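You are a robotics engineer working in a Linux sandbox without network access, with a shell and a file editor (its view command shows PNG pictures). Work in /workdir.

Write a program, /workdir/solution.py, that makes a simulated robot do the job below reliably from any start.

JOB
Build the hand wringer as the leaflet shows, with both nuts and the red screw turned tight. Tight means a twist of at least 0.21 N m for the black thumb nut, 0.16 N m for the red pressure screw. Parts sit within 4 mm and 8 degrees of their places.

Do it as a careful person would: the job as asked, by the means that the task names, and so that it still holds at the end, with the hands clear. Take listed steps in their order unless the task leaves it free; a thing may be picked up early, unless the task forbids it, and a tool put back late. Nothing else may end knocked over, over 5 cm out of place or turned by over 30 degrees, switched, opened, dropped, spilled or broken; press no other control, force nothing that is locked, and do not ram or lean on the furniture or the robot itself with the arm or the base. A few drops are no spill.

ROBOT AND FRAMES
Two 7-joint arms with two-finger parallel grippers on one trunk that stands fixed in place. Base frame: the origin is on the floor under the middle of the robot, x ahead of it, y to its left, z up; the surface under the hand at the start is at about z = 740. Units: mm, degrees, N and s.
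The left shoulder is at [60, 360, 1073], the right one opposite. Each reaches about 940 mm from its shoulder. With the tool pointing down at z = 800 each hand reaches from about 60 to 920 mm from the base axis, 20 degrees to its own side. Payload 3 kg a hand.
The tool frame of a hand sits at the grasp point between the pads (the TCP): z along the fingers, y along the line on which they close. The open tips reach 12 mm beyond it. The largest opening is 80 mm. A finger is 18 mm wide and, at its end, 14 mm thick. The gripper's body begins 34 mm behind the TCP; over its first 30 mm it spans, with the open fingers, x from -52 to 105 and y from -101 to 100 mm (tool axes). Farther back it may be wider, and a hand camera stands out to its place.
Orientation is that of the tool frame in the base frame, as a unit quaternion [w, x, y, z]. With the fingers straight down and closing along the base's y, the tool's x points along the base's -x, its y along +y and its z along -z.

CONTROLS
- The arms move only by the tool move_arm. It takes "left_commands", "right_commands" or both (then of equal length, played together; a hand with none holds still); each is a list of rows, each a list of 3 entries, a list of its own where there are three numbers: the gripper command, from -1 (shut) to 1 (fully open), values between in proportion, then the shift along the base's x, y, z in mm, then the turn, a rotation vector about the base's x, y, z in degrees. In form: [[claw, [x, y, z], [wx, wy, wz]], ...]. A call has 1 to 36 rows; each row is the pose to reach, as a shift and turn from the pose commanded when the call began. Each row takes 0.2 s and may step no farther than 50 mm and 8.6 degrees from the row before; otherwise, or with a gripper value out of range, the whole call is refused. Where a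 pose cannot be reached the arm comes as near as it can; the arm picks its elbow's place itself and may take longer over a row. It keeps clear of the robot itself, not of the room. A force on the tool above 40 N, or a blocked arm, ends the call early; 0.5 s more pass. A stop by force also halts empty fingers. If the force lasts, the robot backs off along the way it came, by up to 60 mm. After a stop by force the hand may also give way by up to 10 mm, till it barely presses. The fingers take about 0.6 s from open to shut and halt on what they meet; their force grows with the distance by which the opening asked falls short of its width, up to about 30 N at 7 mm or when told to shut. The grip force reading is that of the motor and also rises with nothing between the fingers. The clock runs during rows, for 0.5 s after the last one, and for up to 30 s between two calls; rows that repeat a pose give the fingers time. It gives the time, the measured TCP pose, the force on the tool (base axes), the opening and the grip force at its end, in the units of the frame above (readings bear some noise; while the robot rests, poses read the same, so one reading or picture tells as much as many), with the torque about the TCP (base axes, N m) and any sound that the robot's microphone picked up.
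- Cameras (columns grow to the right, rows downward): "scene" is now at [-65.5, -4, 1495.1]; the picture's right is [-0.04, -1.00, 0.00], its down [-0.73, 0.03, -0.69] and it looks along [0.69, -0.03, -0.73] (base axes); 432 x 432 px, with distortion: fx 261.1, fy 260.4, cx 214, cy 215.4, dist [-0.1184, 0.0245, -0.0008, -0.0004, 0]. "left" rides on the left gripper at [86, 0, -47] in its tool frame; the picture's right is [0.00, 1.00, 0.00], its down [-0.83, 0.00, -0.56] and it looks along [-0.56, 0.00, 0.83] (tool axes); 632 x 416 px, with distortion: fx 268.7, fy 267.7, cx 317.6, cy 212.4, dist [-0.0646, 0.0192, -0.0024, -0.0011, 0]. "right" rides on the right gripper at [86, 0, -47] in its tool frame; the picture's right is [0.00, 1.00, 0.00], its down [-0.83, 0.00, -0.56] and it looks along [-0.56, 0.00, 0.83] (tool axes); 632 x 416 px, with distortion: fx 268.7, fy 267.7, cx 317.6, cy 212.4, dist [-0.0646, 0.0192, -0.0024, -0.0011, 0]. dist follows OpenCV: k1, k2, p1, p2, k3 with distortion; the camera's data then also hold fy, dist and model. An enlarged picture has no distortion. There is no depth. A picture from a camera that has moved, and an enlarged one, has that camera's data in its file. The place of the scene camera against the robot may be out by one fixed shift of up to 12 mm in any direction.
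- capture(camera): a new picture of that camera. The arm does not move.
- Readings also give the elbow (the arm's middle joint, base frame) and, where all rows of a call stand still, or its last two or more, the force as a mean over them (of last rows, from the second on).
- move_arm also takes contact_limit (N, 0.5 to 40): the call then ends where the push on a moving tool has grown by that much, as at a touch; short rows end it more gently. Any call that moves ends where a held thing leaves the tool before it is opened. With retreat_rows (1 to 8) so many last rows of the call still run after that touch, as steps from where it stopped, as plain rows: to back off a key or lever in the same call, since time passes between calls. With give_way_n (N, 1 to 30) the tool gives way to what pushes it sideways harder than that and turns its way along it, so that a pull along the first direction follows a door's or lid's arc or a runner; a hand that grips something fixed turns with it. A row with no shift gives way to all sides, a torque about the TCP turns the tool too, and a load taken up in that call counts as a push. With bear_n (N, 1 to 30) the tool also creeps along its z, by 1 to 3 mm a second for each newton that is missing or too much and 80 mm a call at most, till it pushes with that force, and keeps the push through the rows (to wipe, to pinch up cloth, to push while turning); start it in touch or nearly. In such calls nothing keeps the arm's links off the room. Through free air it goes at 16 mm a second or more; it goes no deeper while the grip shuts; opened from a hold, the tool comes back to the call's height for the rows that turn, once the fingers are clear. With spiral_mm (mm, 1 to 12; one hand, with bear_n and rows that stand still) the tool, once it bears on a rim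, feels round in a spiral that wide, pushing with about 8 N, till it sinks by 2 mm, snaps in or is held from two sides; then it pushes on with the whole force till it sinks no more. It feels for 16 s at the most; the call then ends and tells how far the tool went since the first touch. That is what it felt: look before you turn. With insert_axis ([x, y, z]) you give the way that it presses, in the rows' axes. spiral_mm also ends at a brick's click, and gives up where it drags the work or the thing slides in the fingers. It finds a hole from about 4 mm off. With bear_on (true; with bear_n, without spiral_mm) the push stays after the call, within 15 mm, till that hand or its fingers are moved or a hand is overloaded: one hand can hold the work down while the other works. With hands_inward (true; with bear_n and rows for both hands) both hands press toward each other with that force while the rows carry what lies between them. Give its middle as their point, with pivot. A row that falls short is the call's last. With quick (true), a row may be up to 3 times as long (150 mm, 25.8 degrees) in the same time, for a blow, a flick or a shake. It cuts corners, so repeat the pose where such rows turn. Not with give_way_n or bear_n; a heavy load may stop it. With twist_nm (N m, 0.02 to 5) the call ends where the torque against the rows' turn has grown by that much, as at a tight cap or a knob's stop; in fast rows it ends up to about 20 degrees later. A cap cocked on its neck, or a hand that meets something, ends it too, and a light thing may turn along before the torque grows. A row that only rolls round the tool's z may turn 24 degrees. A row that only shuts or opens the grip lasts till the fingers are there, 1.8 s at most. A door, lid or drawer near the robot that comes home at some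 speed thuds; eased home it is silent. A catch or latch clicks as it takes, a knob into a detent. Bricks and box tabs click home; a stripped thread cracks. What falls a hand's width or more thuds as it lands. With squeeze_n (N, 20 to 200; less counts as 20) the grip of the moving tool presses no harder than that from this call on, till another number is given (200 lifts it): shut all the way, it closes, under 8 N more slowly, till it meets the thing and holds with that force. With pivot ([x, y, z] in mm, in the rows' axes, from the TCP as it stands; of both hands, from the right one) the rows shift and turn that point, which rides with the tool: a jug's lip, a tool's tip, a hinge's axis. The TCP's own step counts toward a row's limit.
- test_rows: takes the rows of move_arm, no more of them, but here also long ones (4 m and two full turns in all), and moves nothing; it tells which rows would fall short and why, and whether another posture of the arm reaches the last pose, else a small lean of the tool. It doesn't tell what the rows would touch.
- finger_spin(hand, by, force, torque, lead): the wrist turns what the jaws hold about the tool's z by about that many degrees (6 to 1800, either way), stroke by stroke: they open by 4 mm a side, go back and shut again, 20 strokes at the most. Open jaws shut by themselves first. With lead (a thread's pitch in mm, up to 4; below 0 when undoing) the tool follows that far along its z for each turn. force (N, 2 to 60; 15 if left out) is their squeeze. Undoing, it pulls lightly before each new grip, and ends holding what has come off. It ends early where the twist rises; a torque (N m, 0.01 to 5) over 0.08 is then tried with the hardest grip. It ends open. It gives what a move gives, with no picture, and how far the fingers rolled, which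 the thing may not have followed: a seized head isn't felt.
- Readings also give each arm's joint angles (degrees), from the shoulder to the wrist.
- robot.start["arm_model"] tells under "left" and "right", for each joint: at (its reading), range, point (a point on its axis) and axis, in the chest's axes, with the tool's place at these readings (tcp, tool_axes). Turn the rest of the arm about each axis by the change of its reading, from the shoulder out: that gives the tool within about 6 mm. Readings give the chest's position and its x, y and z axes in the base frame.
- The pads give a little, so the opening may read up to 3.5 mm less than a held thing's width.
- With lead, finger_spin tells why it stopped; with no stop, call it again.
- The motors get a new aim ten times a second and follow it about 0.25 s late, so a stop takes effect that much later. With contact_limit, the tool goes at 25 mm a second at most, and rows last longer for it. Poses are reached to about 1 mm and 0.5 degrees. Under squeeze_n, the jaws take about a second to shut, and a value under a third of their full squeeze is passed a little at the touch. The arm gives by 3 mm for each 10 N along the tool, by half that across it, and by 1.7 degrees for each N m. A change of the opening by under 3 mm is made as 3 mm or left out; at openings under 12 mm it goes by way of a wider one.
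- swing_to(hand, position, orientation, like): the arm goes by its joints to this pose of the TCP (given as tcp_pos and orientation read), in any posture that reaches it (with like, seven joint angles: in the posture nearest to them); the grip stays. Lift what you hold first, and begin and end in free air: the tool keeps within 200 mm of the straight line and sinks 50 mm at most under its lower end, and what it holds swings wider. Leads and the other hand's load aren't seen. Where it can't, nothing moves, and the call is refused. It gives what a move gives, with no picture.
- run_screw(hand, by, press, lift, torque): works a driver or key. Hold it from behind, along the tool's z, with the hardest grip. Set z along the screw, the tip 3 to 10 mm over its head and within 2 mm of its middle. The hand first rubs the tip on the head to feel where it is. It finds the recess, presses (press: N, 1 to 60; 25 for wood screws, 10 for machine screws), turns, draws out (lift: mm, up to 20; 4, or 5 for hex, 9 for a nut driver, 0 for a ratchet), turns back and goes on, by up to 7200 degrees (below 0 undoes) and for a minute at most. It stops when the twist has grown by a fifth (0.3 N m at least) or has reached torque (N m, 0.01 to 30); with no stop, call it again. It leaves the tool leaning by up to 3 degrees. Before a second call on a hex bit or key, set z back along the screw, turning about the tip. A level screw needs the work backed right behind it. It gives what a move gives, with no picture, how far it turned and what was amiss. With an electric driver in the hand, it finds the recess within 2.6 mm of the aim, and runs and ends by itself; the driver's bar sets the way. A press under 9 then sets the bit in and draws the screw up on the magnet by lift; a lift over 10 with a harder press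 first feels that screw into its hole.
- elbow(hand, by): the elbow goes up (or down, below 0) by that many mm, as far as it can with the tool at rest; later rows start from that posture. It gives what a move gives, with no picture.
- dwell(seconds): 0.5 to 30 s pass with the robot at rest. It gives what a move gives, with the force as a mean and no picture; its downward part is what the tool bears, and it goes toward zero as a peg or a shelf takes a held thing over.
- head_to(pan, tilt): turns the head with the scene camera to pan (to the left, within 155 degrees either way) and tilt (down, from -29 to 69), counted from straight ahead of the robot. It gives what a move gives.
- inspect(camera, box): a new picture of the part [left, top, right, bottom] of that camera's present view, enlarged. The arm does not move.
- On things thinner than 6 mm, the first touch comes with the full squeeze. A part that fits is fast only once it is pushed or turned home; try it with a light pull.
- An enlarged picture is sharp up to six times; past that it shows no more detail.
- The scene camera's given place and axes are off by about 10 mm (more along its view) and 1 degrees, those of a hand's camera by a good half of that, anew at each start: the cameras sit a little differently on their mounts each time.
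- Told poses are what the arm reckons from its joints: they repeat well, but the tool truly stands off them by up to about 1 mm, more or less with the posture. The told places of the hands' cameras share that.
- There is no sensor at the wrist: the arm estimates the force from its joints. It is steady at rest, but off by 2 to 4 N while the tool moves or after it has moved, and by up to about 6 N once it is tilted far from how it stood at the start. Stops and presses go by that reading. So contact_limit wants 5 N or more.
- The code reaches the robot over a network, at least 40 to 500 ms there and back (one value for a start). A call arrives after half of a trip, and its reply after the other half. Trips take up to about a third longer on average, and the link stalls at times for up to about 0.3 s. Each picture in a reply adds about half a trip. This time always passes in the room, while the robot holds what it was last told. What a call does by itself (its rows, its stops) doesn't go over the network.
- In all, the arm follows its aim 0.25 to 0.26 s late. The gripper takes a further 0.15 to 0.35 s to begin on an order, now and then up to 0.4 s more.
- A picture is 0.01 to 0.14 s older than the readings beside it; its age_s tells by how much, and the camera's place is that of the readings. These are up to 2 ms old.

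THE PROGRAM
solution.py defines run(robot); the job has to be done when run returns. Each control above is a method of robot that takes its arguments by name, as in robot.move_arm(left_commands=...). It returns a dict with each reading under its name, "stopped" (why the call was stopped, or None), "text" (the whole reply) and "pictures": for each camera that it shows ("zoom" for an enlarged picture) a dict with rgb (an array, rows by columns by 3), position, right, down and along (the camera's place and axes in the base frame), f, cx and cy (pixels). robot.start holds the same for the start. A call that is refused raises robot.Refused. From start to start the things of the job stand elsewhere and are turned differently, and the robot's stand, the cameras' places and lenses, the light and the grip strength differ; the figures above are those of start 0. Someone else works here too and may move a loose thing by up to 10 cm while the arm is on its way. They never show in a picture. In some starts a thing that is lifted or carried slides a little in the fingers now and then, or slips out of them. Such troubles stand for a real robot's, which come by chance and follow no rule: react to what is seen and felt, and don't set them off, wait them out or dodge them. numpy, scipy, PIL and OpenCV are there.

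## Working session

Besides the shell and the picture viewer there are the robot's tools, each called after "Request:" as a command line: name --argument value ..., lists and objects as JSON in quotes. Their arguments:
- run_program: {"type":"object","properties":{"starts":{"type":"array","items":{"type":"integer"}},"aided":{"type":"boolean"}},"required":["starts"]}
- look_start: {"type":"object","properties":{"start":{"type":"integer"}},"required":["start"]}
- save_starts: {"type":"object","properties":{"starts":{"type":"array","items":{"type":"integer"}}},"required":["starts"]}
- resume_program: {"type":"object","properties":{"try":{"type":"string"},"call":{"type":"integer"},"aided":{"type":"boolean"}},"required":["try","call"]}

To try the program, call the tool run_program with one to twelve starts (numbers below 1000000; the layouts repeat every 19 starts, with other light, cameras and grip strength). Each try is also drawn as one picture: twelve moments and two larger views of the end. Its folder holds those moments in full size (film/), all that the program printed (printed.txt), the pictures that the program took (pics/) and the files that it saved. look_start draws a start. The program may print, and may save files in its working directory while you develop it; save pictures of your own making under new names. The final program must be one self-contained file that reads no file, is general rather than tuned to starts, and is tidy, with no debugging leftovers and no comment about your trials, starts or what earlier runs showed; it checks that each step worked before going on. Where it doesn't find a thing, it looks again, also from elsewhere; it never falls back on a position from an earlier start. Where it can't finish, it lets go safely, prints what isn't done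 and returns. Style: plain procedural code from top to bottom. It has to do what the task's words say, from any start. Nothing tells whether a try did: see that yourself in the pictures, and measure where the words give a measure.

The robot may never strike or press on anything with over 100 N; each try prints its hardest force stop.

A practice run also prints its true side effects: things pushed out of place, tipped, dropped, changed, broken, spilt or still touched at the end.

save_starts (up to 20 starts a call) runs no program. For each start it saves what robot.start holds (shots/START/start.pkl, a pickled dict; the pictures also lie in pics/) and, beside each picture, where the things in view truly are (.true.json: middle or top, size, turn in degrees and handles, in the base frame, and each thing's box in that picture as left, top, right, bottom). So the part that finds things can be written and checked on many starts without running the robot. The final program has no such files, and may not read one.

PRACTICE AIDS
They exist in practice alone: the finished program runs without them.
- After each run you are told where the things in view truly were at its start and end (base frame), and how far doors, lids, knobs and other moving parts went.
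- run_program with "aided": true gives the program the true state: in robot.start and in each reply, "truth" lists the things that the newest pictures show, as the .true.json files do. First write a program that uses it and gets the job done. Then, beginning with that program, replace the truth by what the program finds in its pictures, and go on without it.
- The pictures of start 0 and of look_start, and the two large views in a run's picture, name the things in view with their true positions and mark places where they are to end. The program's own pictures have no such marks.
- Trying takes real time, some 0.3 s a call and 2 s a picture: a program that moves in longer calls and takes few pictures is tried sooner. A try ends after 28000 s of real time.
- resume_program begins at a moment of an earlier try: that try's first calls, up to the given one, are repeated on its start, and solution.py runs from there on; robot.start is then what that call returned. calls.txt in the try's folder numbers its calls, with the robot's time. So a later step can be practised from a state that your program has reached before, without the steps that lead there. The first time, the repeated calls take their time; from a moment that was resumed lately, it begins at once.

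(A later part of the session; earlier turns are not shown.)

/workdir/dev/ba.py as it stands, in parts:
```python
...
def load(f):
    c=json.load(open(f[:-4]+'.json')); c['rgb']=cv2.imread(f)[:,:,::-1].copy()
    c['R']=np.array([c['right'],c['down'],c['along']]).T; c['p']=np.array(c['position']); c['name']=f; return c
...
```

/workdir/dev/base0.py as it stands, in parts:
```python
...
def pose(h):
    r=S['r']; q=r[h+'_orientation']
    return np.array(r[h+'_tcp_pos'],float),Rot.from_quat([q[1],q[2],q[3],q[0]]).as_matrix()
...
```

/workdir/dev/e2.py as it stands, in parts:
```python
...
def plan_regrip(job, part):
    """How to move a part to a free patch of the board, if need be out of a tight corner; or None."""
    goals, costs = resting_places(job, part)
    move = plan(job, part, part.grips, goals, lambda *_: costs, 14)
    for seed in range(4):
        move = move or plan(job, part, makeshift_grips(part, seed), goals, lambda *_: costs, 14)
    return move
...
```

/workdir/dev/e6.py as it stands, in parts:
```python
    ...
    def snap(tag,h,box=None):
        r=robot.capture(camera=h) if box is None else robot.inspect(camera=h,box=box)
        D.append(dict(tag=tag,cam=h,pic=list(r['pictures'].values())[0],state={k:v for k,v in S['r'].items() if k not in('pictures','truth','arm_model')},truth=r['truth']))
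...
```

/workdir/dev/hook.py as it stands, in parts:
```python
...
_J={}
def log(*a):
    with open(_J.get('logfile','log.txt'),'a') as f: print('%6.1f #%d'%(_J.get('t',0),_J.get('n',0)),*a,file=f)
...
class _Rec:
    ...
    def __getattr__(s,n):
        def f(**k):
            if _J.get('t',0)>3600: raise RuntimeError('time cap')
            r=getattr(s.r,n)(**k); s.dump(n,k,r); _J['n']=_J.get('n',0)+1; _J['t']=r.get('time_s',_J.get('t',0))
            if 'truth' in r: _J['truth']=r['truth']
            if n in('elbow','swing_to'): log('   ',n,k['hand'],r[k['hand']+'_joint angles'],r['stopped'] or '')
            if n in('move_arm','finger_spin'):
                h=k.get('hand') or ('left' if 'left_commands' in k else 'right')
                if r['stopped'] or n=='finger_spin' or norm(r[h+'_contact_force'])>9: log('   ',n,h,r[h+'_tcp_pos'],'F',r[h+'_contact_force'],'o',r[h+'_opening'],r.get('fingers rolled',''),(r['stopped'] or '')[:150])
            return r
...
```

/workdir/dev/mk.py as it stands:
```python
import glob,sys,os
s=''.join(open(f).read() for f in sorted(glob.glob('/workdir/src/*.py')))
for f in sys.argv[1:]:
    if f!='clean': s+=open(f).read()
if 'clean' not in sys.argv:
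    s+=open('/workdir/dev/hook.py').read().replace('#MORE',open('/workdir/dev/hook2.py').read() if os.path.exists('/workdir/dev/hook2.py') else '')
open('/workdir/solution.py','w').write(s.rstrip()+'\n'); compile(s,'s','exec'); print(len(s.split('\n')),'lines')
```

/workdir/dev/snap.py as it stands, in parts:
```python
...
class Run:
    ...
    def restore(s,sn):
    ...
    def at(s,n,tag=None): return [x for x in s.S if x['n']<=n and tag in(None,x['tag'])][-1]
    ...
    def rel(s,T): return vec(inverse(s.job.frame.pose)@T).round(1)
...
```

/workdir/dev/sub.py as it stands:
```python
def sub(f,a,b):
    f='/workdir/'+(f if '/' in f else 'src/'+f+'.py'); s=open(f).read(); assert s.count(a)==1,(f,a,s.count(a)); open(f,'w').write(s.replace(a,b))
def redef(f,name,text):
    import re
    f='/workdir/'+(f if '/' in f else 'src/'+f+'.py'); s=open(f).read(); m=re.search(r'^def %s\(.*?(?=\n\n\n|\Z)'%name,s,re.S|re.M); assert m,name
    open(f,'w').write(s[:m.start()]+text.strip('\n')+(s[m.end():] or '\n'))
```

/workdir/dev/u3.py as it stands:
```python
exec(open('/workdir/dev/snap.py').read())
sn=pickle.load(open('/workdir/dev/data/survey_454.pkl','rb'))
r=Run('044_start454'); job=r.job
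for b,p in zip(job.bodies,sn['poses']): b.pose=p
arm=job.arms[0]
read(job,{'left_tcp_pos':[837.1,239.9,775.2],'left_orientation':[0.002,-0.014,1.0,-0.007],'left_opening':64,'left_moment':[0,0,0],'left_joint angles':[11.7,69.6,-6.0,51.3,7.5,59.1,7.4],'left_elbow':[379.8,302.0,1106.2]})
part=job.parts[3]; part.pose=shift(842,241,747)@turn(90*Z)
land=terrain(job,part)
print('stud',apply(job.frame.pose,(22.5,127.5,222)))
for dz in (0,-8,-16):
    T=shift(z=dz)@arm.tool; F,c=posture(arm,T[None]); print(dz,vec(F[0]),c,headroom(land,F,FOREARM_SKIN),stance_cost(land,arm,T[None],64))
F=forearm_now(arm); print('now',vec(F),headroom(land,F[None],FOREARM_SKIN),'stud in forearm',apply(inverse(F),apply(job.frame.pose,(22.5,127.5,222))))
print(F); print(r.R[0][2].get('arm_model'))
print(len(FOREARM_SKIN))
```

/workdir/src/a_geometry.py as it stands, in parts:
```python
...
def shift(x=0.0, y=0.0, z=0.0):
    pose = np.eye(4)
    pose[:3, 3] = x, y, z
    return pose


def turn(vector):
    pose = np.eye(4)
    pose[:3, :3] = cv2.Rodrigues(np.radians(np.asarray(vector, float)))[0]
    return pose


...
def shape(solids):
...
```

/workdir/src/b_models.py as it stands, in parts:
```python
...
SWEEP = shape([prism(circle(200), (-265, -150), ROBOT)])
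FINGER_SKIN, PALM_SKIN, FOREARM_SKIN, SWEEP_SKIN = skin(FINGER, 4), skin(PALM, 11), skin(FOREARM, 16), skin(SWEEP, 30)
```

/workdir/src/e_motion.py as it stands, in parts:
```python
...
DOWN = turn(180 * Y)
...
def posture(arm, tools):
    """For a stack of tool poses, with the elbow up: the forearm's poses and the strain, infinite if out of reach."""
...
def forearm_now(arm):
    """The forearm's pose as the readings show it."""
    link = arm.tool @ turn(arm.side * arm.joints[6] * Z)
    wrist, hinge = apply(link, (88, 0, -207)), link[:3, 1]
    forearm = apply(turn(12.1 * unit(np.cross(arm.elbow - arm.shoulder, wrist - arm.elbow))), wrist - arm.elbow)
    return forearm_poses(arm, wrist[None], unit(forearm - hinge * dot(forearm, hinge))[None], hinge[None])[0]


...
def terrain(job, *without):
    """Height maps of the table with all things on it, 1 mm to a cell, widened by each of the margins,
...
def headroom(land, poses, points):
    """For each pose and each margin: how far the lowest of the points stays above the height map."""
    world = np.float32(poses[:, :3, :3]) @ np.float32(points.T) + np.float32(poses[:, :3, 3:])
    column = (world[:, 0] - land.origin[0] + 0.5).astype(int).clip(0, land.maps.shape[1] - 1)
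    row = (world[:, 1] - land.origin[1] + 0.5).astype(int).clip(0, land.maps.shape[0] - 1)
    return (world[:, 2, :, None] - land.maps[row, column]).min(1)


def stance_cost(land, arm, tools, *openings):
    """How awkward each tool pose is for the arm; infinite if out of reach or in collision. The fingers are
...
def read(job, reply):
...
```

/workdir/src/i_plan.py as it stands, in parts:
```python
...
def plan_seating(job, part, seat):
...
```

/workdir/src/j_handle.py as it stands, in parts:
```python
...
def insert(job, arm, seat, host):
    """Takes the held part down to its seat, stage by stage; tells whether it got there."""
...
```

```bash
cd /workdir; python3 - <<'E'
import sys; sys.path.insert(0,'dev')
from sub import sub
sub('e_motion',"[:, [-2, -1, -1, -1]] > 8","[:, [-2, -2, -1, -1]] > 8")
sub('j_handle',"for _ in range(14):\n        locate","for _ in range(20):\n        locate")
E
cat > dev/u7.py <<'E'
exec(open('/workdir/dev/snap.py').read())
for name,n in (('037_start412',405),('037_start414',421),('041_start447',432),('037_start415',422)):
    r=Run(name); job,part,_=r.restore(r.at(n,'plan'))
    sort=next(k for k in job.kit if k.name==part.name); k=sum(p.seat is not None for p in job.parts if p.name==part.name)
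    print(name,round(plan_seating(job,part,job.frame.pose@sort.seats[k]).cost,1))
# the apron behind the frame
sn=pickle.load(open('/workdir/dev/data/survey_454.pkl','rb')); r=Run('044_start454'); job=r.job
for b,p in zip(job.bodies,sn['poses']): b.pose=p
for i in(0,1): job.parts[i].seat=job.parts[i].seats[0]; job.parts[i].pose=job.frame.pose@job.parts[i].seat
part=job.parts[3]; part.homes=[part.pose@a for a in part.alike]
part.pose=shift(842,241,751)@turn(4*Y)@turn(90*Z)@shift(*-part.shape.middle)
for f in(lambda:plan_seating(job,part,job.frame.pose@part.seats[0]),lambda:plan_regrip(job,part)):
    t=time.time(); m=f(); print(None if m is None else (m.arm.name,round(m.cost,1),r.rel(part.pose@m.same@m.grip.pose@DOWN),r.rel(m.goal@m.grip.pose@DOWN)),round(time.time()-t,1))
# would has_room refuse goals that were reached before?
for name in sorted(os.path.basename(d) for d in glob.glob('/workdir/runs/041_*')+glob.glob('/workdir/runs/037_*')):
    r=Run(name); job=r.job; seen=None; out=[]
    for sn in r.S:
        if sn['tag']=='measure' and sn['part']!=seen:
            job,part,arm=r.restore(sn); h=headroom(terrain(job,part),forearm_now(arm)[None],FOREARM_SKIN)[0]
            if h[2]<12: out.append((sn['n'],part.name,h.round().tolist()))
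        seen=sn['part'] if sn['tag']=='measure' else None
    if out: print(name,out)
E
OMP_NUM_THREADS=1 python3 dev/u7.py; sed -n 40,77p src/f_parts.py
```

```text
037_start412 4.9
037_start414 10.3
041_start447 10.2
037_start415 10.3
None 0.2
None 2.5
    pitch, torque, aim: its thread, the least twist that counts as tight and the twist to go for."""
    usual = dict(rests=[UPRIGHT], leans=[], alike=[UPRIGHT, HALF_TURN], axis=None, spread=(6, 6, 3, 2, 0.15, 8),
                 rolls=[], cant=0, drop=0, release=12, host=None, hollow=False, pitch=0, torque=0, aim=0)
    return Record(name=name, shape=form, small=form.high[1] < 50, seats=seats, stages=stages, grips=holds,
                  **{**usual, **details})


def kit():
    """The parts in the leaflet's order."""
    small = dict(rests=[UPRIGHT, turn(90 * Y)], alike=ALL_ROUND, axis=Z, spread=(6, 12))
    steep, slight = [*range(-50, 51, 10), -65, 65, -80, 80, -90, 90], (0, 12, -12)
    ends, rakes = (1, -1), (11, 21)
    ears = [shift(16 * end, 0, 10) @ turn(90 * end * Y) @ DOWN for end in ends]
    return [
        kind('drip gutter', gutter_shape(), [shift(z=11.2)], [17],
             grips(across(24), 56, slight, (-4, 0)) + by_edge(28, 24), hollow=True),
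        kind('crank roller', roller_shape(True), [shift(z=77.8)], [135, 60],
             grips(across(0, (0, -15, -30), [0, 4, -4, 8, -8, *range(-108, 109, 12)], (90, -90)), 42, [0], (3,)),
             rests=[turn(78 * Y), turn(-78 * Y)], alike=[UPRIGHT], axis=Y, spread=(6, 6, 3, 2, 12, 8),
             rolls=range(-80, 81, 20)),
        kind('apron board', apron_shape(), [shift(62 * end, 0, 85) for end in ends], [21],
             grips(across(9), 49.7, slight, (2.5, 5, 6.5)) + by_edge(25, 8.6), release=5),
        kind('plain roller', roller_shape(False), [shift(z=119.8)], [93, 18],
             grips(across(0, rolls=(0, 10, -10, 20, -20)), 42, slight, (3,)), axis=Y, spread=(6, 6, 3, 2, 0.01, 8)),
        kind('bearing block', block_shape(), [shift(0, -127 * end, 126) for end in ends], [104, 74],
             grips([shift(z=15) @ DOWN], 13.4, (0, 7.5, -7.5), (7,), 0, rakes)
             + grips([shift(z=12) @ DOWN], 13.4, (0, 13, -13, 170, 180, -170), (5, 8), 2, rakes)
             + grips([shift(z=11) @ turn(90 * Z) @ DOWN], 41.6, range(-180, 180, 15), (5, 8), 2, rakes[:1])
             + grips(ears, 21.8, range(-90, 91, 15), (3, 6), 5, rakes)
             + grips([shift(z=15) @ END_TO_END], 30, range(-180, 180, 15), (5, 8), 15, rakes[:1]),
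             rests=[UPRIGHT, turn(90 * X), turn(90 * Y)], leans=[turn(140 * X), turn(180 * X)],
             spread=(6, 12), drop=21),
        kind('red spring', spring_shape(), [shift(0, -127 * end, 145.8) for end in ends], [58],
             grips([shift(z=15) @ DOWN], 21.5, (8, -8, 0, 12, -12), (8,))
             + grips([shift(z=13) @ DOWN], 21.5, steep, (5, 8), 1, rakes)
             + grips([shift(z=12) @ END_TO_END], 24, [0], (5, 8), 15, rakes[:1]),
             **dict(small, alike=ALL_ROUND + [pose @ shift(z=24) @ turn(180 * Y) for pose in ALL_ROUND]),
             drop=5, cant=6),
```

```bash
cd /workdir; cat > dev/u8.py <<'E'
exec(open('/workdir/dev/snap.py').read())
sn=pickle.load(open('/workdir/dev/data/survey_454.pkl','rb')); r=Run('044_start454'); job=r.job
for b,p in zip(job.bodies,sn['poses']): b.pose=p
for i in(0,1): job.parts[i].seat=job.parts[i].seats[0]; job.parts[i].pose=job.frame.pose@job.parts[i].seat
part=job.parts[3]; part.homes=[part.pose@a for a in part.alike]
part.pose=shift(842,241,751)@turn(3*Y)@turn(90*Z)@shift(*-part.shape.middle)
land=terrain(job,part); arm=job.arms[0]; print(land.farthest,part.shape.high)
for flip in(0,180):
  print('flip',flip)
  for y in(125,100,75,50,25,0,-25,-50):
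    row=[]
    for tilt in(-50,-35,-20,0,20,35,50):
        T=part.pose@shift(0,y,9)@turn(-90*Z)@turn(tilt*Y)@turn(flip*Z)@DOWN@shift(z=-5)
        F,c=posture(arm,T[None]); 
        row.append('%s f%4d p%4d %4.1f'%('R' if np.isfinite(c[0]) else '-',headroom(land,F,FOREARM_SKIN)[0,3],headroom(land,T[None],PALM_SKIN)[0,1],stance_cost(land,arm,T[None],58,49.7)[0]))
    print(round(T[0,3]),' | '.join(row))
E
OMP_NUM_THREADS=1 python3 dev/u8.py; sed -n '/^def across/,/^$/p' src/f_parts.py
```

```text
954.9592301557079 [ 24.97 139.77   8.7 ]
flip 0
721 - f 101 p-181  inf | - f 119 p-184  inf | R f  49 p-176  inf | R f -24 p -96  inf | R f -29 p -44  inf | - f -15 p -43  inf | - f -12 p -38  inf
746 - f 105 p-183  inf | - f  95 p-162  inf | R f -36 p-115  inf | R f -44 p -46  inf | R f -19 p -32  inf | - f  -6 p  25  inf | - f  -3 p -67  inf
771 - f  88 p-146  inf | - f  54 p-130  inf | R f -61 p -82  inf | R f -49 p  26  inf | - f -12 p  44  inf | - f   1 p  17  inf | - f   1 p-111  inf
796 - f -20 p-162  inf | - f  13 p-115  inf | R f -72 p  -8  inf | R f -49 p  49  inf | - f  -9 p  44  inf | - f   6 p -26  inf | - f   2 p-135  inf
821 - f 114 p-140  inf | - f-118 p -15  inf | R f -93 p  25  inf | R f -43 p  45  inf | - f  -1 p   1  inf | - f  13 p -69  inf | - f -41 p-155  inf
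846 - f  97 p -37  inf | - f-135 p  -6  inf | R f -98 p  24  inf | - f -37 p   0  inf | - f   7 p -42  inf | - f  22 p-100  inf | - f -85 p-176  inf
871 - f  74 p -38  inf | R f-149 p  -8  inf | R f -98 p   6  inf | - f -28 p -43  inf | - f  11 p -87  inf | - f -11 p-134  inf | - f-109 p-197  inf
896 - f  46 p -39  inf | R f-157 p  -9  inf | - f -88 p -37  inf | - f -19 p -87  inf | - f  19 p-131  inf | - f -55 p-169  inf | - f-118 p-215  inf
flip 180
721 - f 101 p-181  inf | - f 119 p-184  inf | R f  49 p-176  inf | R f -24 p -96  inf | R f -29 p -44  inf | - f -15 p -43  inf | - f -12 p -38  inf
746 - f 105 p-183  inf | - f  95 p-162  inf | R f -36 p-115  inf | R f -44 p -46  inf | R f -19 p -32  inf | - f  -6 p -11  inf | - f  -3 p -67  inf
771 - f  88 p-146  inf | - f  54 p-130  inf | R f -61 p -82  inf | R f -49 p  26  inf | - f -12 p -20  inf | - f   1 p -56  inf | - f   1 p-111  inf
796 - f -20 p-162  inf | - f  13 p-115  inf | R f -72 p   1  inf | R f -49 p  -8  inf | - f  -9 p -64  inf | - f   6 p-100  inf | - f   2 p-135  inf
821 - f 114 p-140  inf | - f-118 p -15  inf | R f -93 p  19  inf | R f -43 p -53  inf | - f  -1 p-109  inf | - f  13 p-144  inf | - f -41 p-174  inf
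846 - f  97 p -30  inf | - f-135 p  12  inf | R f -98 p -24  inf | - f -37 p -97  inf | - f   7 p-153  inf | - f  22 p-189  inf | - f -85 p-218  inf
871 - f  74 p -11  inf | R f-149 p  -7  inf | R f -98 p -69  inf | - f -28 p-142  inf | - f  11 p-198  inf | - f -11 p-233  inf | - f-109 p-263  inf
896 - f  46 p   9  inf | R f-157 p -52  inf | - f -88 p-113  inf | - f -19 p-186  inf | - f  19 p-242  inf | - f -55 p-271  inf | - f-118 p-296  inf
def across(height, places=(0, 15, -15, 30, -30), rolls=(0,), yaws=(90,)):
    """Bases for holding a long part from above, the fingers closing across it."""
    return [shift(0, y, height) @ turn(roll * Y) @ turn(yaw * Z) @ DOWN
            for y, roll, yaw in product(places, rolls, yaws)]
```

```bash
cd /workdir; sed -i "s/^for b,p in zip(job.bodies,sn\['poses'\]): b.pose=p/&\njob.leaflet.shape=leaflet_shape(sn['leaf'])/" dev/u8.py dev/u7.py dev/u3.py; OMP_NUM_THREADS=1 python3 dev/u8.py; sed -i '/^# would has_room/,$d' dev/u7.py; OMP_NUM_THREADS=1 python3 dev/u7.py | tail -2;  OMP_NUM_THREADS=1 python3 dev/u3.py | head -5
```

```text
954.9592301557079 [ 24.97 139.77   8.7 ]
flip 0
721 - f 101 p-181  inf | - f 119 p-184  inf | R f  49 p-176  inf | R f -24 p -96  inf | R f -29 p -44  inf | - f -15 p -43  inf | - f -12 p -38  inf
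746 - f 105 p-183  inf | - f  95 p-162  inf | R f -36 p-115  inf | R f -44 p -46  inf | R f -19 p -32  inf | - f  -6 p  25  inf | - f  -3 p  10  inf
771 - f  88 p-146  inf | - f  54 p-130  inf | R f -61 p -82  inf | R f -49 p  26  inf | - f -12 p  44  inf | - f   1 p  27  inf | - f   1 p   8  inf
796 - f -20 p-162  inf | - f  13 p-115  inf | R f -72 p  -8  inf | R f -49 p  49  inf | - f  -9 p  44  inf | - f   6 p  26  inf | - f   9 p   7  inf
821 - f 114 p-140  inf | - f-118 p -15  inf | R f -93 p  25  inf | R f -43 p  55  inf | - f  -1 p  43  inf | - f  13 p  24  inf | - f  20 p   6  inf
846 - f  97 p -37  inf | - f-135 p  -6  inf | R f -98 p  24  inf | - f -37 p  54  inf | - f   7 p  41  inf | - f  22 p  23  inf | - f  65 p   4  inf
871 - f  74 p -38  inf | R f-149 p  -8  inf | R f -98 p  23  inf | - f -28 p  52  inf | - f  11 p  40  inf | - f  32 p  22  inf | - f 145 p   3  inf
896 - f  46 p -39  inf | R f-157 p  -9  inf | - f -88 p  21  inf | - f -19 p  51  inf | - f  19 p  39  inf | - f  62 p  21  inf | - f 149 p   2  inf
flip 180
721 - f 101 p-181  inf | - f 119 p-184  inf | R f  49 p-176  inf | R f -24 p -96  inf | R f -29 p -44  inf | - f -15 p -43  inf | - f -12 p -38  inf
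746 - f 105 p-183  inf | - f  95 p-162  inf | R f -36 p-115  inf | R f -44 p -46  inf | R f -19 p -32  inf | - f  -6 p  -4  inf | - f  -3 p -34  inf
771 - f  88 p-146  inf | - f  54 p-130  inf | R f -61 p -82  inf | R f -49 p  26  inf | - f -12 p  24  inf | - f   1 p  -6  inf | - f   1 p -35  inf
796 - f -20 p-162  inf | - f  13 p-115  inf | R f -72 p   1  inf | R f -49 p  49  inf | - f  -9 p  23  inf | - f   6 p  -7  inf | - f   9 p -36  inf
821 - f 114 p-140  inf | - f-118 p -15  inf | R f -93 p  35  inf | R f -43 p  55  inf | - f  -1 p  22  inf | - f  13 p  -8  inf | - f  20 p -37  inf
846 - f  97 p -30  inf | - f-135 p  12  inf | R f -98 p  39  inf | - f -37 p  54  inf | - f   7 p  21  inf | - f  22 p -10  inf | - f  65 p -39  inf
871 - f  74 p -11  inf | R f-149 p  29  inf | R f -98 p  46  inf | - f -28 p  52  inf | - f  11 p  19  inf | - f  32 p -11  inf | - f 145 p -40  inf
896 - f  46 p   9  inf | R f-157 p  28  inf | - f -88 p  45  inf | - f -19 p  51  inf | - f  19 p  18  inf | - f  62 p -12  inf | - f 149 p -41  inf
None 0.2
None 2.6
stud [687.46 177.95 970.17]
0 [749.14 255.39 981.64  45.62  -2.19 165.7 ] [1.58] [[-24.06 -24.06 -24.06 -24.06 -35.71]] [inf]
-8 [749.14 255.38 973.64  46.01  -2.22 165.6 ] [inf] [[-31.83 -31.83 -31.83 -31.83 -43.57]] [inf]
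-16 [749.14 255.37 965.64  46.33  -2.24 165.52] [inf] [[-39.64 -39.64 -39.64 -39.64 -51.46]] [inf]
now [748.68 251.67 981.69  45.91  -1.19 168.04] [[  2.63 -24.17 -24.17 -24.38 -32.15]] stud in forearm [ 39.66  79.36 -38.  ]
```

```bash
cd /workdir; sed -i 's/skin(FOREARM, 16)/skin(FOREARM, 13)/' src/b_models.py; python3 - <<'E'
s=open('/workdir/dev/hook.py').read()
old="            if 'truth' in r: _J['truth']=r['truth']\n"
if 'LEANT' not in s:
    s=s.replace(old,old+"            if 'leant' in r.get('text',''): log('LEANT',n,[l for l in r['text'].split('\\n') if 'leant' in l]); print('LEANT',_J['n'])\n")
    open('/workdir/dev/hook.py','w').write(s)
E
diff -r dev/src_042 src; cp -r src dev/src_046; python3 dev/mk.py
```

```text
diff -r dev/src_042/b_models.py src/b_models.py
103,104c103,106
<         depth = (grid @ piece.planes[:, :3].T + piece.planes[:, 3]).max(1)
<         points.append(grid[(depth < 0.01) & (depth > -spacing / 2)])
---
>         heights = grid @ piece.planes[:, :3].T + piece.planes[:, 3]
>         feet = grid - heights.max(1)[:, None] * piece.planes[heights.argmax(1), :3]
>         on_face = (feet @ piece.planes[:, :3].T + piece.planes[:, 3]).max(1) < 0.01
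>         points.append(feet[on_face & (np.abs(heights.max(1)) < 0.6 * spacing)])
119c121
< FINGER_SKIN, PALM_SKIN, FOREARM_SKIN, SWEEP_SKIN = skin(FINGER, 4), skin(PALM, 11), skin(FOREARM, 22), skin(SWEEP, 30)
---
> FINGER_SKIN, PALM_SKIN, FOREARM_SKIN, SWEEP_SKIN = skin(FINGER, 4), skin(PALM, 11), skin(FOREARM, 13), skin(SWEEP, 30)
diff -r dev/src_042/e_motion.py src/e_motion.py
95c95
<         clear &= headroom(land, forearms[some], FOREARM_SKIN)[:, [-2, -1, -1, -1]] > 8
---
>         clear &= headroom(land, forearms[some], FOREARM_SKIN)[:, [-2, -2, -1, -1]] > 8
diff -r dev/src_042/j_handle.py src/j_handle.py
264c264
<     for _ in range(14):
---
>     for _ in range(20):
1988 lines
```

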